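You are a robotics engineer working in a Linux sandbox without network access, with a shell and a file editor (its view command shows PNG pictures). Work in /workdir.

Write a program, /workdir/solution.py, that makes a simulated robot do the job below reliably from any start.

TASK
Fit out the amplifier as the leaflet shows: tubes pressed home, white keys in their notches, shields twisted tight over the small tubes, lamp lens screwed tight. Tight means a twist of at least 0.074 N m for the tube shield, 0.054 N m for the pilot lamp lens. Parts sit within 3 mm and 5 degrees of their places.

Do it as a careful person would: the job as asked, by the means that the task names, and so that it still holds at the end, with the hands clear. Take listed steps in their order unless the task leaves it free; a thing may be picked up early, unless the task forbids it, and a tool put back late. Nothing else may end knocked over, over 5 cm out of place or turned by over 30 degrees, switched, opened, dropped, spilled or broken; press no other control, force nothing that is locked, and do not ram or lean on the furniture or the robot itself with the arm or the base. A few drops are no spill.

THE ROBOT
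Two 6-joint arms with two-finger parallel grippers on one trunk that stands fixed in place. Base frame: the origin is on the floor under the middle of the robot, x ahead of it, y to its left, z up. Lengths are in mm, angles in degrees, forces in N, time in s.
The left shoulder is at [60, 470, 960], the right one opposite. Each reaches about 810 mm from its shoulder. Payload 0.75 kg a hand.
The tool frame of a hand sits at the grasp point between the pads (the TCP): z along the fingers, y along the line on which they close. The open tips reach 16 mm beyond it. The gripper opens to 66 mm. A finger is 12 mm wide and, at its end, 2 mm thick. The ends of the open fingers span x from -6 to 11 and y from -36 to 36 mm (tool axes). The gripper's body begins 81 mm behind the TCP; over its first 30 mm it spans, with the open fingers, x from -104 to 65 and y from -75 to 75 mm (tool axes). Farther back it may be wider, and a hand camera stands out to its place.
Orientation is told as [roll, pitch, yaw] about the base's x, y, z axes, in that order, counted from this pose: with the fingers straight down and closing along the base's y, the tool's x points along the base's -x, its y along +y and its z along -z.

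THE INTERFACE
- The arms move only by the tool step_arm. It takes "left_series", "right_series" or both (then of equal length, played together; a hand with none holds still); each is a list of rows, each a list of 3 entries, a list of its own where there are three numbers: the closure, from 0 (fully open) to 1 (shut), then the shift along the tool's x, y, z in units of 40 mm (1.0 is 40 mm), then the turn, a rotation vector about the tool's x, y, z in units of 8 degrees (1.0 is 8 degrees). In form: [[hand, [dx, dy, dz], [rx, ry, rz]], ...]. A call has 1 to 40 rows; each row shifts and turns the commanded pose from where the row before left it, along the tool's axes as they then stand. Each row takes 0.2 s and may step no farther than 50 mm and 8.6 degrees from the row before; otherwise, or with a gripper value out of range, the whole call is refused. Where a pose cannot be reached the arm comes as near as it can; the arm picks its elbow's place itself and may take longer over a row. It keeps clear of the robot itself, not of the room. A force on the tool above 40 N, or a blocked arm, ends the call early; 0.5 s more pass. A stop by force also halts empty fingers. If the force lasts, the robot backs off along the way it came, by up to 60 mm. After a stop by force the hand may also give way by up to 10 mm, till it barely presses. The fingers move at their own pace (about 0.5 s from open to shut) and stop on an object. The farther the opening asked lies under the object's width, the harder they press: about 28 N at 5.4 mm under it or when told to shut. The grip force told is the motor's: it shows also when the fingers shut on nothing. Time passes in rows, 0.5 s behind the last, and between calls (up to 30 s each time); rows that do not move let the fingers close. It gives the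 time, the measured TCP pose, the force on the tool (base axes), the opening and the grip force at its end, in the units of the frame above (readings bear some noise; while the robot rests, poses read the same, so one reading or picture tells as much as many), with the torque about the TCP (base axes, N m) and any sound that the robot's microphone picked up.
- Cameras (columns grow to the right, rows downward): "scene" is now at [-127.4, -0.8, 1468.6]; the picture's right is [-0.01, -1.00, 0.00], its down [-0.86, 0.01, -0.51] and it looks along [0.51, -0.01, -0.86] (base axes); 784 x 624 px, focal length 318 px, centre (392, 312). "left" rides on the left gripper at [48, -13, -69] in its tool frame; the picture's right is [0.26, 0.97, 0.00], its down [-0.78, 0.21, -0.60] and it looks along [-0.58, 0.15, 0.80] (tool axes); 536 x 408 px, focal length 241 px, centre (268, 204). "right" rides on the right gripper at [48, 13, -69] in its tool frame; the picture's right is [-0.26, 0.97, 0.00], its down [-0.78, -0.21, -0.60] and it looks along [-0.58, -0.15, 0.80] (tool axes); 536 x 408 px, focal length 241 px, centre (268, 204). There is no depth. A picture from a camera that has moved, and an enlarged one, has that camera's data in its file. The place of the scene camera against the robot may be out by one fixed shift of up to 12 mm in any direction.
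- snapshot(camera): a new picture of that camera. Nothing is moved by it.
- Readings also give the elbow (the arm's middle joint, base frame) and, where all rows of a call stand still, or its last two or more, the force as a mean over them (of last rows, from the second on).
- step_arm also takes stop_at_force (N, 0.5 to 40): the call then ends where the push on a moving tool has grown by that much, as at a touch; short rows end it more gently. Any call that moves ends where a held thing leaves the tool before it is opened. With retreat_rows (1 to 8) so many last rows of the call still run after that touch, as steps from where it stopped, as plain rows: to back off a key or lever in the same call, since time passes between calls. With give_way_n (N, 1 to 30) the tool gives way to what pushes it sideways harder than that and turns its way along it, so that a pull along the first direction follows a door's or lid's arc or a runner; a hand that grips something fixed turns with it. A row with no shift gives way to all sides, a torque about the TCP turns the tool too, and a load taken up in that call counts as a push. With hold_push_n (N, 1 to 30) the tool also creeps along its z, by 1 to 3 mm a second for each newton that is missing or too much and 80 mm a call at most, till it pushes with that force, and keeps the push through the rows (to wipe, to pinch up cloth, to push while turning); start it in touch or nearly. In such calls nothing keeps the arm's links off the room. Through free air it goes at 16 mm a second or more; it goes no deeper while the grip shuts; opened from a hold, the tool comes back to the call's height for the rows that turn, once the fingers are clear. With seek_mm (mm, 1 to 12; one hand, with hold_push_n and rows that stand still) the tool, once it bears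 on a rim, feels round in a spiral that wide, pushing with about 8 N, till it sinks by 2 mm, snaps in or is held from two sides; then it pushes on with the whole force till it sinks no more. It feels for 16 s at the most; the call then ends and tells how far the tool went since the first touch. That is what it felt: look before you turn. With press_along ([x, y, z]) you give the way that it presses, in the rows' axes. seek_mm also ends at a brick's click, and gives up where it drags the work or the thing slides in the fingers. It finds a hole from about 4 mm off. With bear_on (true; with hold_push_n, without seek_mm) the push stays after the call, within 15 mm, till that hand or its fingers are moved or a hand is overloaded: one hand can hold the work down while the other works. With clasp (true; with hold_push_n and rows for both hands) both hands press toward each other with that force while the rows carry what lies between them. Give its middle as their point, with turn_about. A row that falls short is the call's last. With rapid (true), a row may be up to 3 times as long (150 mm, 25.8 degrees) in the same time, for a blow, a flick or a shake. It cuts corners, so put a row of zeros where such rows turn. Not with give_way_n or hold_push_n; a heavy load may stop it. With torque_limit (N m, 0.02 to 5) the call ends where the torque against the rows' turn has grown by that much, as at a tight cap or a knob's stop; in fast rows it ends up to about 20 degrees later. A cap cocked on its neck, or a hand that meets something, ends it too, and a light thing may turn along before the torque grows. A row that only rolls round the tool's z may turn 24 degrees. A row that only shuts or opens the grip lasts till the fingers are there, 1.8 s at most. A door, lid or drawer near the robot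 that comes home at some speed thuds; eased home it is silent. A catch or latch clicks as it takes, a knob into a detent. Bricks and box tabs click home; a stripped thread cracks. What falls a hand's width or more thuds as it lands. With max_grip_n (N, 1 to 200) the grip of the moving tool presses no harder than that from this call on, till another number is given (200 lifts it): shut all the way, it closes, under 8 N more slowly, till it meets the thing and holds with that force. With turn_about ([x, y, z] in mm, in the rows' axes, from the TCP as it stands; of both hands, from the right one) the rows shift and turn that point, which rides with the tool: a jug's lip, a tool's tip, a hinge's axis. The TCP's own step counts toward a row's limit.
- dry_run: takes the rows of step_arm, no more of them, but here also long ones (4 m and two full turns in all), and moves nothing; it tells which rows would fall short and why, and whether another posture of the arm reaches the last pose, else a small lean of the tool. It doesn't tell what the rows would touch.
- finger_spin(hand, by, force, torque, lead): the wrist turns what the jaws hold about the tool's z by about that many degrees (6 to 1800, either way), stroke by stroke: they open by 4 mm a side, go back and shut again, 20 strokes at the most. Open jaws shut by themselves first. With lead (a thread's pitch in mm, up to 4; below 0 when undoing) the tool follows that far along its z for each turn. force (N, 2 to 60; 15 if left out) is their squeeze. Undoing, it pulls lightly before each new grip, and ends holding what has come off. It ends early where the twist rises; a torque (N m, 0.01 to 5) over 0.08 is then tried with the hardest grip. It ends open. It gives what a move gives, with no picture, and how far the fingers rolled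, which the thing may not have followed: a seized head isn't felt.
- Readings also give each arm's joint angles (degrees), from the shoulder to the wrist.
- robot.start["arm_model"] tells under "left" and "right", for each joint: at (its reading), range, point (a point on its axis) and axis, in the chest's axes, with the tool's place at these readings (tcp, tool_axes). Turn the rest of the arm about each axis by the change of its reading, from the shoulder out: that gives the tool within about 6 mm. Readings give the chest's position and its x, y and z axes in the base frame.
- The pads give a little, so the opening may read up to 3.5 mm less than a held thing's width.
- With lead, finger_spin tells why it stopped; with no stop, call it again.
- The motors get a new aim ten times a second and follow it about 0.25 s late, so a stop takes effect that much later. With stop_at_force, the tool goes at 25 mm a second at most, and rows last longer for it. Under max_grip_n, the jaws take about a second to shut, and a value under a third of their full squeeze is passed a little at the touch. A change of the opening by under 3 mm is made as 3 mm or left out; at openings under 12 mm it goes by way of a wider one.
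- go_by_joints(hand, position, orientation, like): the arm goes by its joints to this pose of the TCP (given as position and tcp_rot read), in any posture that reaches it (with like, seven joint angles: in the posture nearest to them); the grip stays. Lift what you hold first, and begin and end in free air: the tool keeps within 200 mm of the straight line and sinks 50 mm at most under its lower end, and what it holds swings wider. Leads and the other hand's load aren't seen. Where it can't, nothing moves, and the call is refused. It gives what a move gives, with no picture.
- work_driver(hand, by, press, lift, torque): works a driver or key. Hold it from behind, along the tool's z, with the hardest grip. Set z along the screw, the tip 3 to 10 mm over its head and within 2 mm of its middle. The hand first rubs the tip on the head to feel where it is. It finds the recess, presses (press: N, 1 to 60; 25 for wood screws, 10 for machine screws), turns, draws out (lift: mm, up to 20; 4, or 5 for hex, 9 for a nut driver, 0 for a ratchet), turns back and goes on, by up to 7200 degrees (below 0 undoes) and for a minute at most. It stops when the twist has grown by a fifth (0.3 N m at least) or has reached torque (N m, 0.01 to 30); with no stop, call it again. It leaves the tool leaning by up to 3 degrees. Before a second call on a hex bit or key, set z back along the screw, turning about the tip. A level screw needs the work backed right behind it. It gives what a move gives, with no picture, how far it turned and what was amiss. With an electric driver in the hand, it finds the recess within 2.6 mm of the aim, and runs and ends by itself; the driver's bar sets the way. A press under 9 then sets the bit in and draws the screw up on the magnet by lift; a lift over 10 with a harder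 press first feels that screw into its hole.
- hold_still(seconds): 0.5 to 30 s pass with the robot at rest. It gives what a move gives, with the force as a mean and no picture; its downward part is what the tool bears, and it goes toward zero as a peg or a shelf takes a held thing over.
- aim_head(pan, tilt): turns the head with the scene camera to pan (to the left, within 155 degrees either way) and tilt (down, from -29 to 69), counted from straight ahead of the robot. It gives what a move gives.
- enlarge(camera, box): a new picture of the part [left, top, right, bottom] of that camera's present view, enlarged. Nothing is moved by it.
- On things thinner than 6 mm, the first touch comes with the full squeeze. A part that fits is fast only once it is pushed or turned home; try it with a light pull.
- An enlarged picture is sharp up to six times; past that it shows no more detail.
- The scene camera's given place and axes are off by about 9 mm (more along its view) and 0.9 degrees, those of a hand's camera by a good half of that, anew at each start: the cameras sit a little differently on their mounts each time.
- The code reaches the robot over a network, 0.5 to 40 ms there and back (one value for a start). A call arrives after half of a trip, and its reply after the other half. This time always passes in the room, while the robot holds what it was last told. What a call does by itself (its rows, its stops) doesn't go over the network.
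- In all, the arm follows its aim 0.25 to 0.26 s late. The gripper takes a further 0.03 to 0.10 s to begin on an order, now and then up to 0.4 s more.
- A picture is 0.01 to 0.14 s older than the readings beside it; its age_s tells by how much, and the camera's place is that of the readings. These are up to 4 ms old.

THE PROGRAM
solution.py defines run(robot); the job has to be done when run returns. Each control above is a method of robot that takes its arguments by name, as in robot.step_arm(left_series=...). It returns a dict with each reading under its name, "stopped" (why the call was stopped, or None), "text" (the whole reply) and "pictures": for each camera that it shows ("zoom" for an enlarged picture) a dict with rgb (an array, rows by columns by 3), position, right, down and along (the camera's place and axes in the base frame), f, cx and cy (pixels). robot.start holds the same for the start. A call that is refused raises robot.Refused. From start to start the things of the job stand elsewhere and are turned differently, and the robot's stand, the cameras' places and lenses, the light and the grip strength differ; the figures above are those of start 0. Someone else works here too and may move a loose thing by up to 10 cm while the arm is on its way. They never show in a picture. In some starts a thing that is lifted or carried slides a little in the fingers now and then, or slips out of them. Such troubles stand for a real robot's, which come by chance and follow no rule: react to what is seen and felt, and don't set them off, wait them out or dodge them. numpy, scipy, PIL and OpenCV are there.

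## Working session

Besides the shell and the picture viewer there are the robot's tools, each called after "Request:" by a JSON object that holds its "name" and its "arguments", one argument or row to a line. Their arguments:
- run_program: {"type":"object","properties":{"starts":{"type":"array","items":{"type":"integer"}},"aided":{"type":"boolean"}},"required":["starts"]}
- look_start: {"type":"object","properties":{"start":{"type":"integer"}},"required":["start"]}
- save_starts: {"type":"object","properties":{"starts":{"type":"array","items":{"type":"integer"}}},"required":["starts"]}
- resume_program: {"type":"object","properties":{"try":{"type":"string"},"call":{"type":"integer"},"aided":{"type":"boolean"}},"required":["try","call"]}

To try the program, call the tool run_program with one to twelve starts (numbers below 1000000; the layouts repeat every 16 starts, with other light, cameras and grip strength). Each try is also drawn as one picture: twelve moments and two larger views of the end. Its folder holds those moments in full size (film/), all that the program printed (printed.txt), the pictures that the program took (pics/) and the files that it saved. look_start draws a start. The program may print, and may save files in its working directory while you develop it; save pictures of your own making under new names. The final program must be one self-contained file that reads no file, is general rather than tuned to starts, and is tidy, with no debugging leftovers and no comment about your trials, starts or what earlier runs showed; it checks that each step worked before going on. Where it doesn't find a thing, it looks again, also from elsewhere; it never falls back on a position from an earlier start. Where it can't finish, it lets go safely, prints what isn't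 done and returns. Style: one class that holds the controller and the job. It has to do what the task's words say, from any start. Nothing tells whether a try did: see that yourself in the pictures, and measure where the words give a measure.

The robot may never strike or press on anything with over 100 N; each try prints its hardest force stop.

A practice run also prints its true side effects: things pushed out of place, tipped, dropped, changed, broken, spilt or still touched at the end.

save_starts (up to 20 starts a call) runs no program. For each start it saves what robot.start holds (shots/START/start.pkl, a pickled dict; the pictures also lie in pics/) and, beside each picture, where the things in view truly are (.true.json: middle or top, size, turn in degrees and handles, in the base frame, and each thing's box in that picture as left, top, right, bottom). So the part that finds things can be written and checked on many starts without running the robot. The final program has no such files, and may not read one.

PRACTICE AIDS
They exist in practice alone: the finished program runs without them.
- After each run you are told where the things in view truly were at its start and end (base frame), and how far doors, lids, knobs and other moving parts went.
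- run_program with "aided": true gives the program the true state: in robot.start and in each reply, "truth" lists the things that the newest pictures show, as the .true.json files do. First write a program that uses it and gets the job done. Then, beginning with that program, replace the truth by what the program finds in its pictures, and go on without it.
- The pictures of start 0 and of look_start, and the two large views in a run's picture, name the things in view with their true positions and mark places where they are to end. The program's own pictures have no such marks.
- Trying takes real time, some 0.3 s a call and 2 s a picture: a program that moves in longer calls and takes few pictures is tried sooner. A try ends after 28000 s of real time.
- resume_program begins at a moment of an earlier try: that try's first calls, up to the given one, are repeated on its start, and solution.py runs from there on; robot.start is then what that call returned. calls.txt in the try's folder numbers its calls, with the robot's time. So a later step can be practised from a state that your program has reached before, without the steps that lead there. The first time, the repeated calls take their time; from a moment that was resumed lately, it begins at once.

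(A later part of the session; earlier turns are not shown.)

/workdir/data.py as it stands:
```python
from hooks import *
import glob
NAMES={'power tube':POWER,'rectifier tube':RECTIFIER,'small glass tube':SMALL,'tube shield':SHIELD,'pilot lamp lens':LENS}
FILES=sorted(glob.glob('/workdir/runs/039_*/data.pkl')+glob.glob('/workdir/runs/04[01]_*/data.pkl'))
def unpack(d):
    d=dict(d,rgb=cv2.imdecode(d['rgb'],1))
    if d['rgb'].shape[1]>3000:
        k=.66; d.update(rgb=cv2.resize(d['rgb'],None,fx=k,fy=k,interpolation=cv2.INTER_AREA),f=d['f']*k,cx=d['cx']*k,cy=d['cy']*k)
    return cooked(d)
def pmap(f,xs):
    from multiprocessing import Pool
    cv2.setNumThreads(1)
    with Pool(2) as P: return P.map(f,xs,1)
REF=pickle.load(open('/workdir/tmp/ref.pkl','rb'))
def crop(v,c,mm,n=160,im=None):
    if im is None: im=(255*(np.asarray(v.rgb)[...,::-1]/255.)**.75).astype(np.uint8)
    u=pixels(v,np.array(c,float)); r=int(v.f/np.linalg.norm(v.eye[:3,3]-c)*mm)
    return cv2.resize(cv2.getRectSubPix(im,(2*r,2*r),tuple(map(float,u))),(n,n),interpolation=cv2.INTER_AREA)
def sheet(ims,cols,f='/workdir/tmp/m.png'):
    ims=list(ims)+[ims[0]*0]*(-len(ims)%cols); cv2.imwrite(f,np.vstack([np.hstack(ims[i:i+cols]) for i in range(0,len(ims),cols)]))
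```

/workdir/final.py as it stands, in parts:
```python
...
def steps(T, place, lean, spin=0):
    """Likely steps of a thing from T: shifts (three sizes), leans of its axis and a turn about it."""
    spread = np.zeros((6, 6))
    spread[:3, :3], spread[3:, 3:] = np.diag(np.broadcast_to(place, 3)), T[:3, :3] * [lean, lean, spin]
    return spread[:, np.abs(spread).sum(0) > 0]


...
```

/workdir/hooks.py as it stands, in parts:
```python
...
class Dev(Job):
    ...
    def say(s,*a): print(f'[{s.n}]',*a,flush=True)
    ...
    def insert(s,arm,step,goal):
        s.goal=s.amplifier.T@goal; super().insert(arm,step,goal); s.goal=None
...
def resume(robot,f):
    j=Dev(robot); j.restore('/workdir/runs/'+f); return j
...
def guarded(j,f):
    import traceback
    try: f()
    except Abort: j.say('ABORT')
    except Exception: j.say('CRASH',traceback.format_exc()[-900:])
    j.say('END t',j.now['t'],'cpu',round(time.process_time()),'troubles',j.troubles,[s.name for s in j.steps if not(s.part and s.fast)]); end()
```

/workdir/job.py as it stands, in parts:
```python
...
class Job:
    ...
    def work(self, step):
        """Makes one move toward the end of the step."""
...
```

```bash
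cd /workdir && cat parts.py; cat tplan.py; cat lg.sh
```

```text
from geo import *

# ---------------------------------------------------------------- the loose things
# A part's frame: z up along its axis from the face on which it is seated, the white key toward -x.
# thread: degrees from its first catch to tight; entry: how far above its seat it can first touch.


def lathe_edges(eye, profile, sharp=()):
    """Outline and sharp rims of a turned body whose profile lists (radius, z) from the bottom up."""
    r, z = np.array(profile, float).T
    out_r, out_z = np.diff(z), -np.diff(r)
    away, toward = np.hypot(*eye[:2]), np.arctan2(eye[1], eye[0])
    lead = out_r * r[:-1] - out_z * (eye[2] - z[:-1])
    marks = [np.zeros((0, 6))]
    for k in range(len(r) - 1):
        if k:
            rim = circle(r[k], z[k], n=32)
            below, above = (out_r[j] * (rim[:, :2] @ eye[:2]) / r[k] > lead[j] for j in (k - 1, k))
            marks.append(rim[below | above if k in sharp else below != above])
        if abs(lead[k]) < abs(out_r[k]) * away:
            for a in toward + np.array([1, -1]) * np.arccos(lead[k] / (out_r[k] * away)):
                ends = [(r[j] * np.cos(a), r[j] * np.sin(a), z[j]) for j in (k, k + 1)]
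                marks.append(segment(*ends, int(np.hypot(out_r[k], out_z[k]) / 2.5) + 1))
    return np.vstack(marks)


def lathe_points(profile):
    return np.vstack([ring(r * 1.02, z) for r, z in profile])


def disc(radius, z0, z1):
    return [(0, z0), (radius, z0), (radius, z1), (0, z1)]


def facing(eye, radius, heights, angles=(-40, 0, 40)):
    """Points on the side of an upright cylinder that faces the eye."""
    a = np.radians(heading(eye) + np.array(angles))
    return np.vstack([np.c_[radius * np.cos(a), radius * np.sin(a), np.full(len(a), z)] for z in heights])


def surround(eye, radius, z0, z1):
    """Points that appear just outside an upright cylinder."""
    centre = UP * (z0 + z1) / 2
    sight = unit(eye - centre)
    across = unit(np.cross(UP, sight))
    half = (z1 - z0) / 2 * np.hypot(*sight[:2]) + radius * abs(sight[2])
    offsets = np.r_[grid((-radius - 4, radius + 4), np.linspace(-0.7, 0.7, 5) * half, [0]),
                    grid(np.array([-0.5, 0, 0.5]) * radius, (-half - 4, half + 4), [0])]
    return centre + offsets @ np.array([across, np.cross(sight, across), sight])


def dome(radius, z0, top):
    return [(0, z0)] + [(radius * np.cos(a), z0 + (top - z0) * np.sin(a)) for a in (0, 0.5, 1.0)] + [(0, top)]


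def part_kind(marks, opaque, **facts):
    """A kind of part. Its rough model has more marks, which help to recognise it but would bias a fine fit."""
    def model(rough):
        return Bag(marks=lambda eye: [np.vstack(rows) for rows in marks(eye, rough)], opaque=opaque)

    return Bag(**vars(model(False)), rough=model(True), **facts)


def tube_kind(name, glass, mica, micas, top, pins, base_tones=None):
    foot, girth = (25.4, 15.9) if base_tones else (0, glass)
    cap = dome(glass, top - 0.72 * glass - 1, top)
    bodies = [disc(mica, z - 0.3, z + 0.3) for z in micas] + [cap]
    base = [(0, 0), (girth, 0), (girth, 24), (14.6, foot), (0, foot)]

    def marks(eye, rough):
        edges = [lathe_edges(eye, body) for body in bodies] + [lathe_edges(eye, [(glass, foot), (glass, cap[0][1])])]
        edges += [segment(p + UP * (pins[1] + 1), p + UP * (0 if foot else 5), 5) for p in facing(eye, pins[0] - 1, [0], (-60, -25, 0, 25, 60))]
        plate = facing(eye, mica / 2, np.linspace(micas[0] + 3, micas[1] - 2, 6), (-60, 0, 60))
        getter, outside = facing(eye, glass * 1.03, cap[0][1] + np.array([0.5, 2.5])), surround(eye, girth, 0, top)
        tones = [spots(plate, {SOOT: 0.3, DARK: 0.4}), spots(getter, {WOOD: -0.6}), spots(outside, {SOOT: -0.6, DARK: -0.4})]
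        if foot:
            edges.append(lathe_edges(eye, base, (1,)))
            tones.append(spots(facing(eye, girth + 0.4, (4, 9, 15, 21), (-50, -17, 17, 50)), base_tones))
        if rough:
            legs = facing(eye, pins[0] - 1, np.array([0.2, 0.5, 0.8]) * pins[1], (-60, 0, 60))
            edges.append(lathe_edges(eye, [(0.65 * mica, z) for z in micas]))
            tones += [spots(np.r_[plate, getter, ring(0.6 * glass, top - 0.7, n=6), legs], {GLOSS: 1, GAUDY: -1.5}),
                      spots(legs, {PALE: 0.5}), spots(outside, {WOOD: 0.6, GLOSS: -1, GAUDY: -1.5})]
        return edges, tones

    opaque = [hull(lathe_points(body)) for body in bodies + [base] * (foot > 0)]
    pieces = [lathe_points([(glass, foot)] + cap[1:]), lathe_points(disc(pins[0], pins[1], 0))] + [lathe_points(base)] * (foot > 0)
    return part_kind(marks, opaque, name=name, pieces=pieces, radius=glass, girth=girth, low=pins[1], top=top,
                     keyed=foot > 0, thread=0, entry=-pins[1])


def shield_kind():
    can = [(0, 0), (13.6, 0), (13.2, 3.4), (13.2, 58), (11.5, 60), (0, 60)]

    def marks(eye, rough):
        skin, outside = facing(eye, 13.7, np.linspace(5, 55, 7)), surround(eye, 13.4, 0, 60)
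        edges, tones = [lathe_edges(eye, can, (1, 4))], [spots(skin, {PALE: 0.4}), spots(outside, {PALE: -0.7})]
        for radius, z, count in [(11.85, -0.1, 28)] * int(eye[2] < 0) + [(4.9, 60.1, 16)] * int(eye[2] > 60):
            edges.append(circle(radius, z, n=count))
            tones.append(spots(ring(radius / 2, z, n=count // 4), {DARK: 1.2}))
        if rough:
            edges += [segment(p + 6 * UP, p + 54 * UP, 8) for p in facing(eye, 13.5, [0], (-50, -25, 0, 25, 50))]
            tones += [spots(skin, {LIGHT: 0.5, GLOSS: 0.4, GAUDY: -1.5}), spots(outside, {LIGHT: -0.9, GAUDY: -2})]
        return edges, tones

    return part_kind(marks, [hull(lathe_points(can)) + [0, 0, 0, 0.3]], name="shield", pieces=[lathe_points(can)],
                     radius=13.2, girth=13.4, low=0, top=60, keyed=False, thread=90, entry=57)


def lens_kind():
    collar, jewel = disc(9.3, 0, 11.9), [(0, 11.9), (7.85, 11.9), (7.25, 14.6), (4.6, 17.2), (0, 18)]

    def marks(eye, rough):
        edges = [lathe_edges(eye, collar, (1, 2)), lathe_edges(eye, jewel, (1,))]
        tones = [spots(np.r_[ring(7.6, 14.4), ring(4.7, 17.6, n=6)], {AMBER: 2 + rough}), spots(facing(eye, 9.6, (3, 8)), {AMBER: -1})]
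        if eye[2] < 0:
            edges.append(circle(4.5, -0.1, n=16))
            tones += [spots(ring(2.5, -0.1, n=6), {DARK: 1}), spots(ring(7, -0.1), {PALE: 0.5})]
        return edges * (1 + rough), tones

    return part_kind(marks, [hull(lathe_points(p)) for p in (collar, jewel)], name="lens", pieces=[lathe_points(collar[1:3] + jewel[2:])],
                     radius=9.3, girth=9.3, low=0, top=18, keyed=False, thread=1080, entry=10)


def box_edges(x, y, z, counts):
    corner = grid(x, y, z)
    return np.vstack([segment(corner[i], corner[i | k], counts[k // 2]) for i in range(8) for k in (1, 2, 4) if not i & k])


def key_model():
    """The white key of a big tube: a bar that is lighter than the base beside it."""
    box = (-19.75, -15.9), (-2.7, 2.7), (0.7, 22)
    edges, heights = box_edges(*box, (8, 3, 2)), np.linspace(4, 18, 8)
    covered, beside = (facing(np.array([-1, 0, 0]), 16.3, heights, angles) for angles in ((-3, 3), (-30, 30)))
    white = np.r_[grid([-20], (-1.2, 1.2), heights), grid([-18], (-3, 3), heights)]

    def marks(eye, rough):
        if not rough:
            return [edges], [spots(white, {DARK: -0.6, RED: -0.2})]
        in_front = float(abs(heading(-eye)) < 60)
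        return [edges], [spots(covered + 20 * unit(eye - covered), {DARK: -in_front}), spots(beside, {DARK: in_front})]

    return part_kind(marks, [block(*box), hull(drum(16.2, 0, 25)), hull(drum(14.5, 25, 60))])


def slab_kind(name, half_x, half_y, height, holes=(), wooden=1):
    box = (-half_x, half_x), (-half_y, half_y), (0, height)
    face = grid(np.linspace(-0.9, 0.9, 6) * half_x, np.linspace(-0.95, 0.95, 10) * half_y, [height + 0.5])
    edges = np.vstack([box_edges(*box, (3, half_y // 3, half_x // 3))] + [circle(r, height, at) for r, at in holes])
    around = box_edges((-half_x - 9, half_x + 9), (-half_y - 9, half_y + 9), (height, height + 1), (0, 5, 4))[:, :3]
    tones = np.vstack([spots(face, {WOOD: 0.5 * wooden}), spots(around, {WOOD: 0.5})])
    return Bag(name=name, marks=lambda eye: (edges, tones), opaque=[block(*box)], pieces=[grid(*box)], top=height, low=0)


POWER = tube_kind("power tube", 14.45, 12.5, (31.4, 61.9), 78, (9.8, -11), {DARK: 0.7, RED: -2, GAUDY: -1.5})
RECTIFIER = tube_kind("rectifier", 14.45, 12.5, (31.4, 49.9), 66, (9.8, -11), {RED: 2.5})
SMALL = tube_kind("small tube", 10.5, 9.0, (7.3, 34.7), 47, (5.6, -7))
SHIELD, LENS, KEY = shield_kind(), lens_kind(), key_model()
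HOLES = [(10.3, (27.5, y)) for y in (70, 0, -70)] + [(6.6, (-32, y)) for y in (70, 0, -70)]
HOLDER, BOARD = slab_kind("holder", 60, 105, 19, HOLES), slab_kind("board", 60, 85, 9, wooden=-1)
PARTS = [POWER, RECTIFIER, SMALL, SHIELD, LENS]
for _kind in (*PARTS, HOLDER, BOARD):
    _kind.solids = [hull(points) for points in _kind.pieces]


def middle(kind, T):
    return apply(T, [[0, 0, (kind.low + kind.top) / 2]])[..., 0, :]


def lying(kind, direction, lean=90):
    """Pose of a part about its middle, with its top leaning toward the direction."""
    return turn(2, direction) @ turn(1, lean) @ shift(0, 0, -(kind.low + kind.top) / 2)


def steps(T, place, lean, spin=0):
    """Likely steps of a thing from T: shifts (three sizes), leans of its axis and a turn about it."""
    spread = np.zeros((6, 6))
    spread[:3, :3], spread[3:, 3:] = np.diag(np.broadcast_to(place, 3)), T[:3, :3] * [lean, lean, spin]
    return spread[:, np.abs(spread).sum(0) > 0]


def merit(view, model, T, level=-1, slack=0):
    """Evidence for the model at T, less what marks gather by chance; the view may be out by the slack (mm)."""
    marks, offsets = visible_marks(view, model, T), np.linspace(-slack, slack, 5 if slack else 1)
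    poses = shift(*view.eye[:3, :3] @ grid(offsets, offsets, [0]).T) @ T
    return evidence(view, marks, poses, level).max() - 0.15 * full_score(marks)


def scan(view, model, attitudes, places, level, keep, apart=12):
    """The best few poses of the model among all attitudes at all places."""
    found = []
    cells = np.floor(places[:, :2] / 160).astype(int)
    for cell in np.unique(cells, axis=0):
        near = places[(cells == cell).all(1)]
        for attitude in attitudes:
            T = shift(*near.mean(0)) @ attitude
            marks = [m[::2] for m in model.marks(apply(inv(T), view.eye[:3, 3]))]
            marks = [m[~hidden(m[:, :3], apply(inv(T), view.eye[:3, 3]), model.opaque)] for m in marks]
            poses = shift(*near.T) @ attitude
            score = evidence(view, marks, poses, level)
            for _ in range(3):
                i = np.argmax(score)
                found.append((score[i], poses[i], near[i]))
                score[np.linalg.norm(near - near[i], axis=1) < apart] = -np.inf
    best = []
    for _, T, place in sorted(found, key=lambda f: -f[0]):
        if all(np.linalg.norm(place - p) > apart or angle_between(T[:3, 2], B[:3, 2]) > 50 for B, p in best):
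            best.append((T, place))
            if len(best) == keep:
                break
    return [T for T, _ in best]


def mosaic(tiles):
    """Enlarged pictures of one camera view as one picture."""
    cx, cy = (max(t[key] for t in tiles) for key in ("cx", "cy"))
    size = [int(max(c - t[key] + t["rgb"].shape[axis] for t in tiles)) for c, key, axis in ((cx, "cx", 1), (cy, "cy", 0))]
    rgb = np.zeros((size[1], size[0], 3), np.uint8)
    for t in tiles:
        offset = np.array([[1, 0, cx - t["cx"]], [0, 1, cy - t["cy"]]])
        cv2.warpAffine(np.asarray(t["rgb"], np.uint8), offset, size, rgb, cv2.INTER_NEAREST, cv2.BORDER_TRANSPARENT)
    return dict(tiles[0], rgb=rgb, cx=cx, cy=cy)


def find_amplifier(view, level_camera):
    """The amplifier's pose. As it stands level on the table, it can serve to correct the camera's height and lean."""
    places = grid(np.arange(380, 780, 8), np.arange(-300, 300, 8), [TABLE + DECK])
    places = where_shown(view, places - [12, 0, 0], view.tones[GREEN] > 0) + [12, 0, 0]
    if not len(places):
        return None
    T = scan(view, AMPLIFIER, turn(2, np.arange(-30, 31, 3)), places, 0, 1)[0]
    found = fit([view], AMPLIFIER, T, steps(T, (8, 8, 12 * level_camera), 1.2 * level_camera, 2))
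    level = shift(*found.T[:2, 3], TABLE + DECK) @ turn(2, heading(found.T[:3, 0]))
    eye = level @ inv(found.T) @ view.eye
    back = shift(*(view.eye - eye)[:2, 3], 0)
    view.eye = back @ eye
    return back @ level if found.match > 0.3 else None


def find_slab(view, kind):
    places = grid(np.arange(300, 740, 6), np.arange(-600, 600, 6), [TABLE])
    places = places[in_view(view, places + UP * kind.top)]
    found = [fit([view], kind, T, steps(T, (4, 4, 0), 0, 3), rounds=2)
             for T in scan(view, kind, turn(2, np.arange(-36, 37, 4)), places, 0, 6, 25)]
    return max(found, key=lambda f: f.score)


def upright(T):
    return T[2, 2] > 0.8


def lowest(kind, T):
    return apply(T, np.vstack(kind.pieces))[:, 2].min()


def footing(slabs, kind, T, eye, floor):
    """Slides a part along the line of sight until it rests on the floor, on the board or in one of the holder's holes."""
    centre = middle(kind, T)

    def resting(height):
        return shift(*((centre - eye) * (height - lowest(kind, T)) / (centre - eye)[2])) @ T

    for slab in slabs:
        sunk = slab.kind is HOLDER and upright(T)
        P = resting(TABLE + slab.kind.top + kind.low * sunk)
        at = apply(inv(slab.T), middle(kind, P))
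        if floor == TABLE and (np.abs(at[:2]) < slab.kind.pieces[0][-1, :2]).all() and (sunk or slab.kind is BOARD):
            return P
    return resting(floor)


def guess_parts(view, kind, area, slabs, floor, keep, leaning=False):
    """Likely poses of a kind in one view; the area lists places (x, y) over a floor of that height."""
    near, slack = ((2 * int(mm * view.scale) + 1,) * 2 for mm in (1.5, 6))
    cue = cv2.dilate(cv2.blur(view.tones[AMBER] if kind is LENS else -view.tones[WOOD], near), np.ones(slack, np.uint8)) > 0.3
    around, found = np.arange(0, 360, 30 if kind is LENS else 10), []
    standing = np.r_[[lying(kind, 0, 0)], lying(kind, around[::6], 25)[:6 * leaning]]
    fallen = np.vstack([lying(kind, around, lean) for lean in ((90, 137) if kind is LENS else (90,))])  # the lens can rest on its jewel
    for height, attitudes in ((kind.girth + 3, fallen), ((kind.top - kind.low) / 2 + 6, standing)):
        places = where_shown(view, np.c_[area, np.full(len(area), floor + height)], cue)
        found += scan(view, kind.rough, attitudes, places, int(view.scale < 2), keep)
    found = [fit([view], kind.rough, T, steps(T, (2.5, 2.5, 0), 5), middle(kind, T), (1, 2, 2), 60, 3).T for T in found]
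    return [Bag(kind=kind, T=footing(slabs, kind, T, view.eye[:3, 3], floor)) for T in found]


def outline(thing):
    return apply(thing.T, np.vstack(thing.kind.pieces))


def shadow(view, part):
    """The solid that covers all that a part, with some room round it, takes up in the view."""
    return hull(np.r_[outline(part), 0.75 * outline(part) + 0.25 * view.eye[:3, 3]]) - [0, 0, 0, np.interp(view.eye[2, 3], (1000, 1400), (1.5, 4))]


def end_for_end(kind, T):
    return T @ shift(0, 0, kind.low + kind.top) @ turn(0, 180)


def squared(kind, T):
    """The nearest pose in which the part stands exactly upright or lies exactly level."""
    axis = UP if upright(T) else unit(T[:3, 2] * [1, 1, 0])
    return moved(T, np.r_[0, 0, 0, unit(np.cross(T[:3, 2], axis)) * angle_between(T[:3, 2], axis)], middle(kind, T))


def identify(views, place, slabs, floor, expected):
    """The part that close views show near the place, with its merit per view and its lead over the pose turned end for end."""
    area = place[:2] + grid(*[np.arange(-45, 46, 3)] * 2)

    def refined(kind, T, samples=120, lean=4):
        T = fit(views, kind, T, steps(T, (2, 2, 3), lean), middle(kind, T), (0, 1, 2, 3), samples, 3).T
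        fine, rough = (np.mean(np.sort([merit(view, model, T, slack=1.2) for view in views])[len(views) > 2:]) for model in (kind, kind.rough))
        doubt = 4 * max(TABLE - 4 - lowest(kind, T), 0) + 10 * (kind not in expected)
        return Bag(kind=kind, T=T, fine=fine - doubt, merit=rough)

    def best_of(fits):
        return max(fits, key=lambda f: f.fine + f.merit / 2)

    guesses = [g for kind in PARTS for view in views[-2:] for g in guess_parts(view, kind, area, slabs, floor, 2, True)]
    guesses.sort(key=lambda g: -sum(merit(view, g.kind.rough, g.T, 1) for view in views))
    if not guesses:
        return None
    best = best_of(refined(g.kind, g.T, 60) for g in guesses[:10] + [g for g in guesses[10:] if g.kind is LENS][:3])
    best, lead = best_of([best, refined(best.kind, best.T)]), np.inf
    if not upright(best.T):
        other = best_of(refined(best.kind, end_for_end(best.kind, best.T) @ shift(0, 0, z)) for z in (-4, 0, 4))
        best, lead = best_of([best, other]), abs(best.fine - other.fine) * len(views)
    if upright(best.T) or best.kind is LENS:
        square = refined(best.kind, squared(best.kind, best.T), lean=0)
        best = square if square.fine > 0.75 * best.fine else best
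    best.lead = lead
    return best


def faces_key(view, T, within):
    return abs(heading(-apply(inv(T), view.eye[:3, 3]))) < within


def fit_key(views, T):
    return fit(views, KEY, T, steps(T, 0.3, 0, 4), levels=(1, 2, 3, 3), samples=48).T


def find_key(views, T):
    """The tube's pose turned to where its key is seen best, and whether that is beyond doubt."""
    angles = np.arange(0, 360, 4)
    merits = np.array([sum(merit(view, KEY.rough, P, 1) for view in views) for P in T @ turn(2, angles)])
    rival = merits[np.abs(wrapped(angles - angles[np.argmax(merits)])) > 30].max()
    T = fit_key(views, T @ turn(2, angles[np.argmax(merits)]))
    return T, merits.max() > max(rival, 0) + 14 and any(faces_key(view, T, 48) for view in views)
from data import *
import data
def world(f):
    D=load(f); j=Job(Bag(start={})); j.amplifier=Bag(kind=AMPLIFIER,T=D['amp']); j.slabs=D['slabs']; j.slabs[0].home=j.slabs[0].T
    for k,T,m in REF[f]:
        t=D['cases'][k][1]; kind=NAMES[t['name']]
        if m<.25: T=shift(*t['centre'])@lying(kind,70 if t['tilt']>45 else 0,t['tilt'])
        if t['tilt']<5: T=shift(*T[:3,3])@turn(2,t['yaw'])
        j.loose.append(Bag(kind=kind,T=T,key_seen=kind.keyed and upright(T)))
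    return j
def work(f):
    j=world(f); s=f'{int(f[-11:-9])%16:2d}:'; H=j.slabs[0]
    for step in j.steps:
        s+=' '+step.kind.name[:2]
        for n in range(5):
            o=[]
            for part in j.loose:
                if part.kind is step.kind:
                    maps=terrain(j.things(part)); o.append((plan_transfer(j.arms,maps,part,j.seat(step),j.free_spot(part),0),part,maps))
            m,part,maps=min(o,key=lambda o:o[0].cost)
            if not np.isfinite(m.cost): m.first=np.inf
            if not upright(part.T) and m.first>10:
                d=plan_drag(j.arms,maps,part,0); v=plan_slide(j.arms,j.things(part),part,gap(H.home,H.T),0); s+=f'(D{d.cost:.0f}S{v.cost:.0f})'
                if v.cost<min(m.first,d.cost):
                    s+=f'SLIDE{v.way[:2].round()}/{m.first:.0f}'; pin=apply(v.start,[0,0,16]); lever=np.cross(UP,pin-H.T[:3,3])/65; st=v.way-lever*(lever@v.way)/(1+lever@lever)
                    T=moved(H.T,np.r_[st,UP*np.degrees(lever@st/65)])
                    for p in j.loose:
                        if upright(p.T) and distance(H,p.T[None,:3,3])==0: p.T=T@inv(H.T)@p.T
                    H.T=T
                    for p in j.loose:
                        for _ in range(40):
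                            if not upright(p.T) and distance(H,apply(p.T,np.vstack(p.kind.pieces)))==0: p.T=shift(*unit(v.way))@p.T
                    continue
                if d.cost<m.first: s+=f'DRAG{d.way[:2].round()}/{m.first:.0f}'; part.T=shift(*d.way)@part.T; continue
            if not np.isfinite(m.cost): s+=f'NONE{part.T[:2,3].round()}'; j.loose.remove(part); break
            s+=f"{'E' if abs(m.grasp[2,1])>.7 else ''}{m.first:.0f}"+('' if m.slack==14 else f'w{m.slack}')+(f'/{m.cost:.0f}' if m.final else '^' if upright(m.goal) else '_')
            part.T=m.goal; part.key_seen=part.kind.keyed and upright(m.goal)
            if m.final: j.loose.remove(part); step.part=part; break
    print(s.replace('. ',',').replace('.]',']').replace(' ]',']').replace('[ ','[').replace(',  ',',').replace(', ',','),flush=True)
if __name__=='__main__': pmap(work,[f for f in FILES if len(sys.argv)<2 or str(int(f[-11:-9])%16) in sys.argv])
#!/bin/bash
# usage: lg.sh run from to  (brief log) ; V=1 for all lines, I=1 to keep good inspections
f=runs/$1/printed.txt
if [ -z "$V" ]; then flt='STATE\|  follow\|  hold\|  learn\|  took\|\]    p\|  stroke\|survey amp\|recover\|torque grew\|heard: snap\|^$\|^ \|^\. \|\] height'; else flt='STATE\|^$\|torque grew\|^\. '; fi
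if [ -z "$I$V" ]; then flt="$flt"'\|inspect .* 2 [a-z ]* m\([5-9][0-9]\|1[0-9][0-9]\) '; fi
grep -v "$flt" $f | awk -v a=${2:-0} -v b=${3:-99999} '{ if (match($0,/^\[[0-9]+\]/)) n=substr($0,2,RLENGTH-2)+0; if (n>=a && n<=b) print }' | sed 's/| true-est/|/; s/  */ /g; s/\[ /[/g; s/\. / /g; s/\.\]/]/g; s/slack14 //; s/ linf//; s/camv //; s/ tube / /' | cut -c1-${W:-120}
```

```bash
cd /workdir && time ./py tplan.py 2>&1 | sort -n | cut -c1-230; grep STATE runs/050_start51/printed.txt | cut -c1-100 | tail -22; sed -n 300,318p job.py
```

```text
                              ~~~~~^^^^^^^^
                             ~~~~^^^^^^^^^^^^^^^^^^^^^^^^^^^^^^^^^^^^^^^^^^^^^^^^^^^^^^^^^^^^^^^^^^^^^^^^^^^^^^^^^^
                          ~~~~~~~~^^^^^^^^^^^^^^^^^^^^^^^^^^^^
                    ~~~~^^^^^^^^^^^^^^^
                 ~~~^^^^^^^^^^^^^^^
           ~~~~~~~~~~~~~~~~~~~~~~~~~~~~~~~~~~~~~~~~~~~~~~~~~~~~~~~^^
    D=load(f); j=Job(Bag(start={})); j.amplifier=Bag(kind=AMPLIFIER,T=D['amp']); j.slabs=D['slabs']; j.slabs[0].home=j.slabs[0].T
    if __name__=='__main__': pmap(work,[f for f in FILES if len(sys.argv)<2 or str(int(f[-11:-9])%16) in sys.argv])
    j=world(f); s=f'{int(f[-11:-9])%16:2d}:'; H=j.slabs[0]
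    q = self.joints(arm)
    q, weight = np.delete(self.now[arm.side + "_joint angles"], 2), np.repeat([1, 3], 3)
    raise self._value
    result = (True, func(*args, **kwds))
    return list(map(*args))
    return self._map_async(func, iterable, mapstar, chunksize).get()
    self.reckon_aim(arm)
    with Pool(2) as P: return P.map(f,xs,1)
    ~~~~~~~~~~~~~~~^^^^^
  File "/workdir/data.py", line 13, in pmap
  File "/workdir/job.py", line 27, in __init__
  File "/workdir/job.py", line 56, in joints
  File "/workdir/job.py", line 90, in reckon_aim
  File "/workdir/tplan.py", line 12, in work
  File "/workdir/tplan.py", line 4, in world
  File "/workdir/tplan.py", line 40, in <module>
"""
"""
KeyError: 'left_joint angles'
KeyError: 'left_joint angles'
The above exception was the direct cause of the following exception:
Traceback (most recent call last):
Traceback (most recent call last):
multiprocessing.pool.RemoteTraceback: 
[872] STATE advance pilot lamp lens t=1158 cpu=166
[902] STATE fasten pilot lamp lens t=1208 cpu=168
[974] STATE review tube shield 1 t=1393 cpu=170
[982] STATE review tube shield 2 t=1402 cpu=171
[986] STATE review tube shield 3 t=1406 cpu=171
[990] STATE review pilot lamp lens t=1410 cpu=172
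[995] STATE fasten small tube 1 t=1415 cpu=173
[1003] STATE survey  t=1423 cpu=174
[1009] STATE advance small tube 1 t=1428 cpu=176
[1241] STATE survey  t=1706 cpu=242
[1246] STATE review tube shield 1 t=1709 cpu=244
[1251] STATE review tube shield 2 t=1716 cpu=245
[1255] STATE review tube shield 3 t=1720 cpu=246
[1259] STATE review pilot lamp lens t=1724 cpu=247
[1263] STATE advance small tube 1 t=1727 cpu=247
[1459] STATE survey  t=1951 cpu=300
[1464] STATE review tube shield 1 t=1954 cpu=302
[1469] STATE review tube shield 2 t=1961 cpu=303
[1473] STATE review tube shield 3 t=1965 cpu=304
[1477] STATE review pilot lamp lens t=1969 cpu=304
[1481] STATE park  t=1972 cpu=305
[1486] STATE park  t=1979 cpu=305
        found = fit([view], AMPLIFIER, T, steps(T, (5, 5, 0), 0, 1.2), rounds=3)
        if found.count > 150 and found.match < 0.2 and view.eye[2, 3] > TABLE + DECK + 50:
            raise Trouble("the amplifier is no longer where it was")
        if found.count > 150 and found.match > 0.45 and np.linalg.norm(gap(T, found.T)[:2]) > 4:
            self.move_amplifier(found.T)
        seen = self.learn(arm, view, q)
        if seen is not None:
            arm.drift = seen @ inv(true_pose(arm.side, q, arm.error))
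        view.eye = self.hand(arm) @ arm.mount

    def survey(self):
        """An enlarged view of the table from the head, with both arms out of the way; finds the large things in it."""
        for arm in self.arms:
            self.park(arm)
        first = self.amplifier is None
        if first:
            self.call("aim_head", pan=0, tilt=49)
        whole = self.call("snapshot", camera="scene")["pictures"]["scene"]
        size, u, v = (whole["f"] * np.array([0.75, 0.6])).astype(int), int(whole["cx"]), int(whole["cy"])
real	0m0.718s
user	0m0.474s
sys	0m0.269s
```

```bash
cd /workdir && sed -i "s/j=Job(Bag(start={}))/Job.reckon_aim=lambda s,a:0; j=Job(Bag(start={}))/" tplan.py && time ./py tplan.py 2>&1 | sort -n | cut -c1-230; grep STATE runs/050_start51/printed.txt | cut -c1-100 | head -32 | tail -22; ./lg.sh 050_start51 600 760
```

```text
 0: po3/5 po0^0/0 re2^0/2 sm2/2 sm(D23S10)SLIDE[29,0]/122/2 sm4/7 sh1/2 sh4/6 sh5_2/6 le6_2/6
 1: po2/4 po8^0/0 re(D27S18)SLIDE[14,25]/inf10w9^2/4 sm0/0 sm(D23S10)SLIDE[-14,-25]/122/4 sm(D24S10)SLIDE[-29,0]/194/5 sh0/3 sh2/4 sh(D27Sinf)10_0/3 le2/3
 2: po1/3 po1/3 re3/10 sm0/0 sm(D23Sinf)11w9/11 sm(D37S14)E12_3/3 sh2/5 sh2/6 sh3/6 le5/6
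 3: po2/2 po0/0 re8/12 sm0/0 sm(D29S20)E18_3/3 sm(D26S9)SLIDE[29,0]/384/4 sh2^0/2 sh3/9 sh7_1/3 le2/3
 4: po2/2 po0/1 re3/8 sm8/12 sm(D25S9)SLIDE[25,14]/122/2 sm4/4 sh0^0/2 sh4/10 sh6/11 le2/2
 5: po0/1 po0/0 re1/3 sm0/0 sm2/2 sm2/3 sh2^0/2 sh6_1/3 sh(D34Sinf)32w5_1/3 le4/10
 6: po5/7 po0^0/0 re(D27Sinf)DRAG[-105,0]/inf2^0/2 sm(D24S13)SLIDE[25,14]/1610w9/10 sm(D23S12)SLIDE[-14,25]/186/6 sm(D35S63)24w9/37 sh2/3 sh2/4 sh8/12 le2/2
 7: po6/9 po0^0/0 re(DinfS22)SLIDE[-29,0]/inf(D55Sinf)15_1^0/2 sm0/0 sm4/4 sm(D34S11)SLIDE[29,0]/144/9 sh2/5 sh6/7 sh(D27Sinf)18w9/24 le2/2
 8: po12/28 po0^0/5 re0^0/3 sm0/0 sm0/4 sm(D24S13)12w9^0/0 sh1/11 sh4/6 sh1/3 le5/6
 9: po1/2 po1/2 re2/8 sm0/0 sm2/2 sm(D23S9)SLIDE[25,-14]/232/2 sh3/5 sh3/5 sh9/14 le2/2
10: po0/2 po6w9^0/0 re2/9 sm0/0 sm5/5 sm(D31S12)SLIDE[-0,-29]/144/6 sh0/2 sh(D25Sinf)10/14 sh(D24Sinf)12/15 le2/3
11: po4/5 po3/10 re(D24S7)SLIDE[-25,-14]/592^0/0 sm0/0 sm0/0 sm8w9/8 sh8/9 sh8/12 sh5/9 le4/5
12: po1/2 po(D22S10)SLIDE[-14,-25]/173^0/0 re2/8 sm0/0 sm0/0 sm0/0 sh3/7 sh4/6 sh4/6 le4/5
13: po6^0/0 po(D23S14)SLIDE[-29,0]/318w9^0/0 re2/6 sm2/3 sm(D26S13)SLIDE[25,14]/252/4 sm6/9 sh1/4 sh0/3 sh3/4 le2/2
14: po2/4 po(D20S11)SLIDE[14,-25]/164w9^0/0 re0^0/2 sm0/0 sm0/0 sm6/6 sh0/2 sh0/2 sh4/6 le2/3
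15: po0/1 po0^0/0 re(DinfS16)SLIDE[-25,-14]/229_1^0/5 sm4/6 sm9/11 sm(D27Sinf)DRAG[-45,0]/304/4 sh2^0/2 sh1/5 sh5/6 le4/5
[595] STATE advance tube shield 1 t=767 cpu=140
[624] STATE advance tube shield 1 t=807 cpu=143
[667] STATE advance tube shield 2 t=870 cpu=152
[707] STATE fasten tube shield 2 t=924 cpu=155
[755] STATE advance tube shield 3 t=994 cpu=156
[780] STATE advance tube shield 3 t=1029 cpu=158
[830] STATE fasten tube shield 3 t=1097 cpu=165
[872] STATE advance pilot lamp lens t=1158 cpu=166
[902] STATE fasten pilot lamp lens t=1208 cpu=168
[974] STATE review tube shield 1 t=1393 cpu=170
[982] STATE review tube shield 2 t=1402 cpu=171
[986] STATE review tube shield 3 t=1406 cpu=171
[990] STATE review pilot lamp lens t=1410 cpu=172
[995] STATE fasten small tube 1 t=1415 cpu=173
[1003] STATE survey  t=1423 cpu=174
[1009] STATE advance small tube 1 t=1428 cpu=176
[1241] STATE survey  t=1706 cpu=242
[1246] STATE review tube shield 1 t=1709 cpu=244
[1251] STATE review tube shield 2 t=1716 cpu=245
[1255] STATE review tube shield 3 t=1720 cpu=246
[1259] STATE review pilot lamp lens t=1724 cpu=247
[1263] STATE advance small tube 1 t=1727 cpu=247
[635] take shield left cost 0/2 depth0 beta10 -> seat
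[658] heard: pop
[667] take shield right cost 4/7 depth7 beta80 -> seat
[729] tighten shield 2 left 120 tilt30
[753] turned 115 True
[755] take shield right cost 7/23 depth4 beta130 -> lie
real	3m4.245s
user	5m35.297s
sys	0m10.895s
```

```bash
cd /workdir && cat > solution.py <<'E'
import sys; sys.path.insert(0,'/workdir')
from hooks import *
def run(robot):
    j=resume(robot,'050_start51/state_667.pkl')
    def f():
        j.say([(s.name,bool(s.part),s.fast) for s in j.steps])
        for s in j.steps: s.moves=s.setbacks=0
        while (step:=next(filter(j.due,j.steps),None)) and step is not j.steps[7]:
            j.work(step)
    guarded(j,f)
E
sed -n '655,670p' runs/050_start51/calls.txt | cut -c1-150; V=1 ./lg.sh 050_start51 635 667
```

```text
655 850.4 s enlarge
656 851.9 s step_arm
657 853.0 s step_arm
658 857.6 s step_arm
659 858.6 s step_arm
660 860.3 s step_arm
661 861.6 s step_arm
662 863.2 s step_arm
663 864.5 s step_arm
664 866.0 s step_arm
665 867.2 s step_arm
666 868.1 s step_arm
667 870.1 s step_arm
668 872.8 s step_arm
669 874.4 s go_by_joints
670 876.0 s go_by_joints
[635] inspect [371 1 770] 2 shield m52 [371 1 770] tilt0 
[635] take shield left cost 0/2 depth0 beta10 -> seat
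[643] follow m0.53/152 [0.3 0.1 0.1] 
[645] follow m0.61/152 [0 0 0.4] 
[650] took F[-0.7 0.2 -1.5] M[-0.02, 0.0, -0.03] w25.4 g32.9 [-0.8 0 -1.7 0.3 0.3 -0.1]
[653] hold 53 53 54 [-0.3 0.3 0.5 0.1 0.1 0 ] 
[653] learn left m0.59 n282 [-0.1 -0.1 0.4 0.2 0 0.1]
[655] hold 60 60 60 [-0.1 -0.2 0.1 -0.2 -0.1 -0 ] 
[655] learn left m0.62 n227 [0.6 -0.4 -0 -0.1 -0.2 0 ]
[658] heard: pop
[658] p0 [-1.6 0.6 12.8 0.1 0.2 -0 ] F[-4.5 2.7 -1.8] M[-0.1, -0.07, 0.03] w25.4 g33.4
[667] take shield right cost 4/7 depth7 beta80 -> seat
```

Request:
{"name": "resume_program", "arguments": {
  "try": "050_start51",
  "call": 667
}}

```text
start 51: the program ran to its end; ended at 1462 s after 484 calls; force stops 0; side effects: none; picture: runs/051_start51/film.png
truly, at the start (base frame, mm): amplifier chassis middle [570.0, 35.0, 801.0], turned -90.0 degrees; power tube middle [582.0, 414.0, 793.0], turned -50.0 degrees; power tube middle [582.0, 346.0, 793.0], turned -145.0 degrees; rectifier tube middle [582.0, 216.0, 779.0], turned 60.0 degrees; small glass tube middle [523.0, 415.0, 779.0], turned -90.0 degrees; small glass tube middle [481.0, 332.0, 750.0], turned 171.0 degrees; small glass tube middle [527.0, 227.0, 750.0], turned -89.0 degrees; tube shield middle [632.0, -193.0, 754.0], turned -18.0 degrees; tube shield middle [503.0, -210.0, 762.0], turned 103.0 degrees; tube shield middle [558.0, -245.0, 763.0], turned -115.0 degrees; pilot lamp lens middle [530.0, -348.0, 758.0], turned 141.0 degrees; tube holder middle [555.0, 345.0, 749.0], turned -90.0 degrees; red patch lead middle [692.0, 380.0, 748.0]; red plug middle [671.0, 486.0, 751.0], turned 0.0 degrees; grey cable mat middle [730.0, 405.0, 742.0], turned -90.0 degrees; red plug middle [711.0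, 486.0, 751.0], turned 0.0 degrees
truly, at the end (base frame, mm): amplifier chassis middle [569.0, 35.0, 801.0], turned -90.0 degrees; power tube middle [605.0, 35.0, 841.0], turned -89.0 degrees; power tube middle [604.0, 93.0, 841.0], turned -90.0 degrees; rectifier tube middle [605.0, -23.0, 835.0], turned -92.0 degrees; small glass tube middle [528.0, 150.0, 825.0], turned -98.0 degrees; small glass tube middle [529.0, 10.0, 824.0], turned 121.0 degrees; small glass tube middle [528.0, 80.0, 824.0], turned 166.0 degrees; tube shield middle [632.0, -193.0, 754.0], turned -18.0 degrees; tube shield middle [503.0, -210.0, 762.0], turned 105.0 degrees; tube shield middle [528.0, 150.0, 828.0], turned -101.0 degrees; pilot lamp lens middle [530.0, -348.0, 758.0], turned 141.0 degrees
eld m24 l16 [665. 312. 749.] tilt81 REJECT 
[915] take small tube left cost 0/0 depth0 beta10 camv slack14 -> seat
[923]   follow m0.16/154 [-0.9  3.4  0.1] 
Trouble: the small tube is no longer where it was
[923] recover
[924] STATE survey  t=1188 cpu=83
[930] survey amp [566.6  51.4] 1.1 [array([556., 362.]), array([ 540., -254.])]
[930] STATE advance small tube 1 t=1192 cpu=85
[940] inspect [518. 165. 834.] 2 shield m69 linf [517. 165. 828.] tilt0  
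[951] inspect [518. 165. 834.] 2 small tube m2 linf [491. 175. 817.] tilt11 REJECT 
[957] survey amp [566.6  51.4] 1.1 [array([556., 362.]), array([ 540., -254.])]
[969] inspect [630. 491. 754.] 2 small tube m9 l19 [644. 485. 747.] tilt91 REJECT 
Trouble: no small tube is in sight
[1144] recover
[1146] STATE survey  t=1459 cpu=157
[1151] survey amp [566.6  51.4] 1.1 [array([556., 362.]), array([ 540., -254.])]
[1151] END t 1461.5 cpu 160 troubles 4 ['small tube 1', 'tube shield 1', 'tube shield 2', 'tube shield 3', 'pilot lamp lens']
.                                                                                                                                                                                                                                                                                                                                                                                                                                                                                                                                                                                                                                                                                                                                                                                                                                                                                                                                                                                                                                                                                                                                                                                                                                                                                                                                                                                                                                                                                                                                                            .
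```

```bash
cd /workdir; V=1 W=150 ./lg.sh 051_start51 667 960 | head -120; grep STATE runs/051_start51/printed.txt
```

```text
[667] [('left power tube', True, True), ('right power tube', True, True), ('rectifier tube', True, True), ('small 1', True, False), ('small tube 2', T
[667] uncover shield 1 0
[676] stop: step_arm stopped in row 8 (left hand): the held thing left the tool; the commanded pose is now the measured one
Trouble: the shield slipped out of the fingers
[676] recover
[684] survey amp [566.6 51.4] 1.1 [array([556., 362]), array([540., -254])]
[689] height small 1 9.6 m0.23/170 
Trouble: the small 1 does not sit on its seat
[689] recover
[696] survey amp [566.6 51.4] 1.1 [array([556., 362]), array([540., -254])]
[706] inspect [519 168 840] 2 shield m9 l14 [511 187 809] tilt95 REJECT 
[713] survey amp [566.6 51.4] 1.1 [array([556., 362]), array([540., -254])]
[723] inspect [666 351 755] 2 shield m11 l7 [709 395 754] tilt93 REJECT 
[733] inspect [661 437 756] 2 rectifier m13 [660 435 781] tilt16 REJECT 
[809] inspect [663 308 757] 2 shield m24 l16 [665 312 749] tilt81 REJECT 
[915] take small left cost 0/0 depth0 beta10 -> seat
[923] follow m0.16/154 [-0.9 3.4 0.1] 
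Trouble: the small is no longer where it was
[923] recover
[930] survey amp [566.6 51.4] 1.1 [array([556., 362]), array([540., -254])]
[940] inspect [518 165 834] 2 shield m69 [517 165 828] tilt0 
[951] inspect [518 165 834] 2 small m2 [491 175 817] tilt11 REJECT 
[957] survey amp [566.6 51.4] 1.1 [array([556., 362]), array([540., -254])]
[667] STATE uncover tube shield 1 t=870 cpu=1
[678] STATE survey  t=888 cpu=1
[684] STATE fasten small tube 1 t=892 cpu=3
[690] STATE survey  t=900 cpu=4
[696] STATE advance small tube 1 t=904 cpu=6
[924] STATE survey  t=1188 cpu=83
[930] STATE advance small tube 1 t=1192 cpu=85
[1146] STATE survey  t=1459 cpu=157
```

```bash
cd /workdir && ls runs/051_start51 | head -30; cat > tmp/mv.py.bak < tmp/mv.py; cat tmp/mv.py; ./py tmp/mv.py 051_start51 667 680
```

```text
calls.txt
film
film.png
inspect_706.pkl
inspect_723.pkl
inspect_733.pkl
inspect_809.pkl
inspect_940.pkl
inspect_951.pkl
inspect_969.pkl
moves.pkl
o0684_survey.jpg
o0689_height.jpg
o0696_survey.jpg
o0706_inspect.jpg
o0713_survey.jpg
o0723_inspect.jpg
o0733_inspect.jpg
o0809_inspect.jpg
o0923_follow.jpg
o0930_survey.jpg
o0940_inspect.jpg
o0951_inspect.jpg
o0957_survey.jpg
o0969_inspect.jpg
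o1151_survey.jpg
pics
printed.txt
solution.py
state_1146.pkl
from hooks import *
np.set_printoptions(precision=2)
for m in moves(f'runs/{sys.argv[1]}/moves.pkl'):
    if int(sys.argv[2])<=m['n']<=int(sys.argv[3]):
        print(m['n'],'F' if m['free'] else '-','go',(m['tg'][-1]-m['q0'])[:3],'err',(m['q']-m['tg'][-1])[:3],'aim',(m['aims'][-2]-m['tg'][-1])[:3],'L',m['L'][:,1:3].ravel(),'miss',m['miss'][:3].round(1),np.round(m['F']))
672 F go [-0.11  2.78  5.51] err [-0.08 -0.25 -0.08] aim [-0.2 -0.3  0.3] L [0.06 0.1  0.22 0.15] miss [0.1 1.  2.8] [-6.  4. -2.]
673 F go [0.08 0.35 0.27] err [ 0.05  0.22 -0.26] aim [ 0.25 -0.24  0.31] L [0.13 0.11 0.22 0.15] miss [ 0.2 -0.4 -0.8] [ 6. -3.  0.]
674 - go [-0.06  1.1   2.09] err [-0.07  0.24 -0.08] aim [-0.18 -0.29  0.35] L [0.07 0.15 0.22 0.15] miss [-0.5  1.7 -2. ] [ 1.  1. -0.]
678 F go [  0.03   1.01 -15.29] err [ 0.1  -0.45  0.16] aim [ 0.14 -0.29 -0.65] L [0.07 0.15 0.22 0.15] miss [-0.5 -0.6  3.6] [ 6. -4.  2.]
```

```bash
cd /workdir && grep -l "heard: pop" runs/*/printed.txt | while read f; do echo == $f; grep -B3 -A4 "heard: pop" $f | grep -v "STATE" | cut -c1-130; done 2>&1 | head -150
```

```text
== runs/026_start25/printed.txt
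[511]   learn right m0.57 n144 [ 0.5  0.2  0.9  0.1  0.2 -0.1]
[512]   stop: step_arm stopped in row 5 (right hand): it sank and bears again, or is held from two sides; the commanded pose is no
[512]   heard: pop
t: 619.9 / the right tool went since the first touch: [2.8, 2.0, -6.6] / heard: pop / stopped in row 5 (right hand): it sank and b
[ 5.5  4.1  6.3  1.7 -1.6 -0.2] F[-0.4  1.4  0.6] M[0.02, 0.01, 0.04] w25.2 g32.7 | true-est [2.  2.  6.9] tilt 4/0
[514]   hold m0.48/91 [-0.8 -2.   0.9 -2.1  0.3  0. ] | true-est [-2.5 -0.2 -0.3] tilt 4/2
[514]   learn right m0.52 n142 [ 0.   0.1 -0.1 -0.   0.3 -0.1]
[515]   heard: snap
== runs/036_start17/printed.txt
[893] take rectifier right cost 5/7 beta40 camv slack14 -> seat
[900]   follow m0.47/19 [2.2 1.6 0.1] | true-est [-293.1   32.4  -81.4] tilt 92/1 key-3
[902]   follow m0.36/61 [1.6 0.8 0.3] | true-est [-292.6   33.2  -81.6] tilt 92/1 key-3
[907]   heard: pop
[907]   took F[-0.4 -0.9 -1.3] M[-0.01, -0.04, -0.03] w26.9 g32.7 [-1.7 -0.3 -5.2 -0.2  0.3 -0.2]
[910]   hold -17 1 -5 -5 [-5.1 -0.  -3.3  1.2  0.7 -0. ] | true-est [-285.1  149.6 -136.8] tilt 92/2 key-3
[910]   learn right m0.78 n70 None
[912]   hold -2 -0 0 -40 [-1.   0.8  0.   1.   0.8 -0. ] | true-est [-288.   150.8  -95.9] tilt 92/2 key-3
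--
[1118] take rectifier right cost 2/14 beta40 camv slack14 -> stand
[1122]   follow m0.46/94 [ 0.7  0.2 -0.1] | true-est [-290.1   92.7  -93. ] tilt 92/1 key97
[1124]   follow m0.27/164 [-0.1 -0.2 -0.5] | true-est [-290.1   92.8  -92.5] tilt 92/1 key97
[1130]   heard: pop
[1130]   took F[-3.3 -5.  -1.8] M[0.02, -0.05, 0.06] w27.1 g33.0 [ 0.3 -0.8 -3.  -0.4 -0.3 -0.2]
[1135]   hold 13 12 10 -3 [-0.3 -0.1 -0.  -0.1  0.6  0. ] | true-est [-68.5  27.6 -85.7] tilt 92/1 key-2
[1154] REFUSED go_by_joints it found no way there; nothing moved
== runs/042_start16/printed.txt
[530]   learn right m0.55 n52 None
[532]   hold 38 38 38 [ 0.1 -0.1 -0.1 -0.   0.2 -0. ] | true-est [-1.1 -0.2  0.4] tilt 0/1
[532]   learn right m0.54 n114 None
[539]   heard: pop
[539]    p0 [-1.5 -1.6  8.6 -0.4  0.5 -0.1] F[ 0.  -0.5 -0.6] M[0.02, -0.03, 0.03] w25.6 g33.0
[540]   heard: snap
[555] height tube shield 1 0.6 m0.47/153 | true-est [-0.  -0.5  0.3] tilt 0/0
== runs/042_start18/printed.txt
[969] take power tube left cost 1/2 depth2 beta30 camv slack14 -> seat
[974]   follow m0.44/155 [-0.5  1.4 -1.1] | true-est [-1.5 -1.4 -2. ] tilt 0/0 key1
[976]   follow m0.33/223 [ 0.3 -0.8 -2. ] | true-est [-1.9 -0.6 -0. ] tilt 0/1 key1
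[982]   heard: pop
[982]   took F[-4.1  3.8 -1.4] M[-0.12, -0.08, 0.02] w27.0 g30.9 [-0.6  1.6 -4.2  0.6  0.3 -0.1]
[985]   hold 38 45 48 30 [ 0.3 -1.  -0.3 -0.8  0.1  0.5] | true-est [-1.7 -0.1 -0.1] tilt 1/0 key1
[985]   learn left m0.61 n224 [ 0.3 -0.3  0.4 -0.1  0.  -0. ]
[987]   hold 32 39 38 23 [ 0.6 -0.4 -0.7 -0.1 -1.1  1.5] | true-est [-1.6  0.6  0.7] tilt 0/1 key-1
== runs/045_start24/printed.txt
[626]   learn right m0.68 n54 None
[628]   hold 54 54 54 [-0.2 -0.   0.   0.   0.1  0. ] | true-est [-0.7 -0.5 -0.7] tilt 0/0
[628]   learn right m0.72 n58 None
[633]   heard: pop
[633]    p0 [-0.6 -0.5  7.5 -0.   0.1 -0.1] F[ 4.1  5.1 -0.9] M[0.04, 0.07, 0.02] w25.3 g32.9
[634]   heard: snap
[646] height tube shield 1 1.2 m0.61/157 | true-est [-0.3 -0.2 -0.3] tilt 0/0
== runs/050_start51/printed.txt
[653]   learn left m0.59 n282 [-0.1 -0.1  0.4  0.2  0.   0.1]
[655]   hold 60 60 60 [-0.1 -0.2  0.1 -0.2 -0.1 -0. ] 
[655]   learn left m0.62 n227 [ 0.6 -0.4 -0.  -0.1 -0.2  0. ]
[658]   heard: pop
[658]    p0 [-1.6  0.6 12.8  0.1  0.2 -0. ] F[-4.5  2.7 -1.8] M[-0.1, -0.07, 0.03] w25.4 g33.4
[667] take shield right cost 4/7 depth7 beta80 camv slack14 -> seat
[675]   follow m0.73/104 [-0.1 -0.2  0.9] 
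== runs/050_start55/printed.txt
[572]   stop: step_arm stopped in row 2 (right hand): it sank and bears again, or is held from two sides; the commanded pose is no
[572]   heard: snap
[572]   seek 4 [ 1.8  1.9 -1.8  0.4  0.4  0.8]
[573]   heard: pop
[573]    p0 [ 5.6  6.6 13.2  1.3 -0.6  0.4] F[ 2.1  0.8 -3.6] M[-0.06, 0.07, 0.07] w27.0 g32.0
[582] check_key [ 0.2 -0.   0.   0.   0.   2.6] False 
[586] height rectifier tube None m0.09/204 
```

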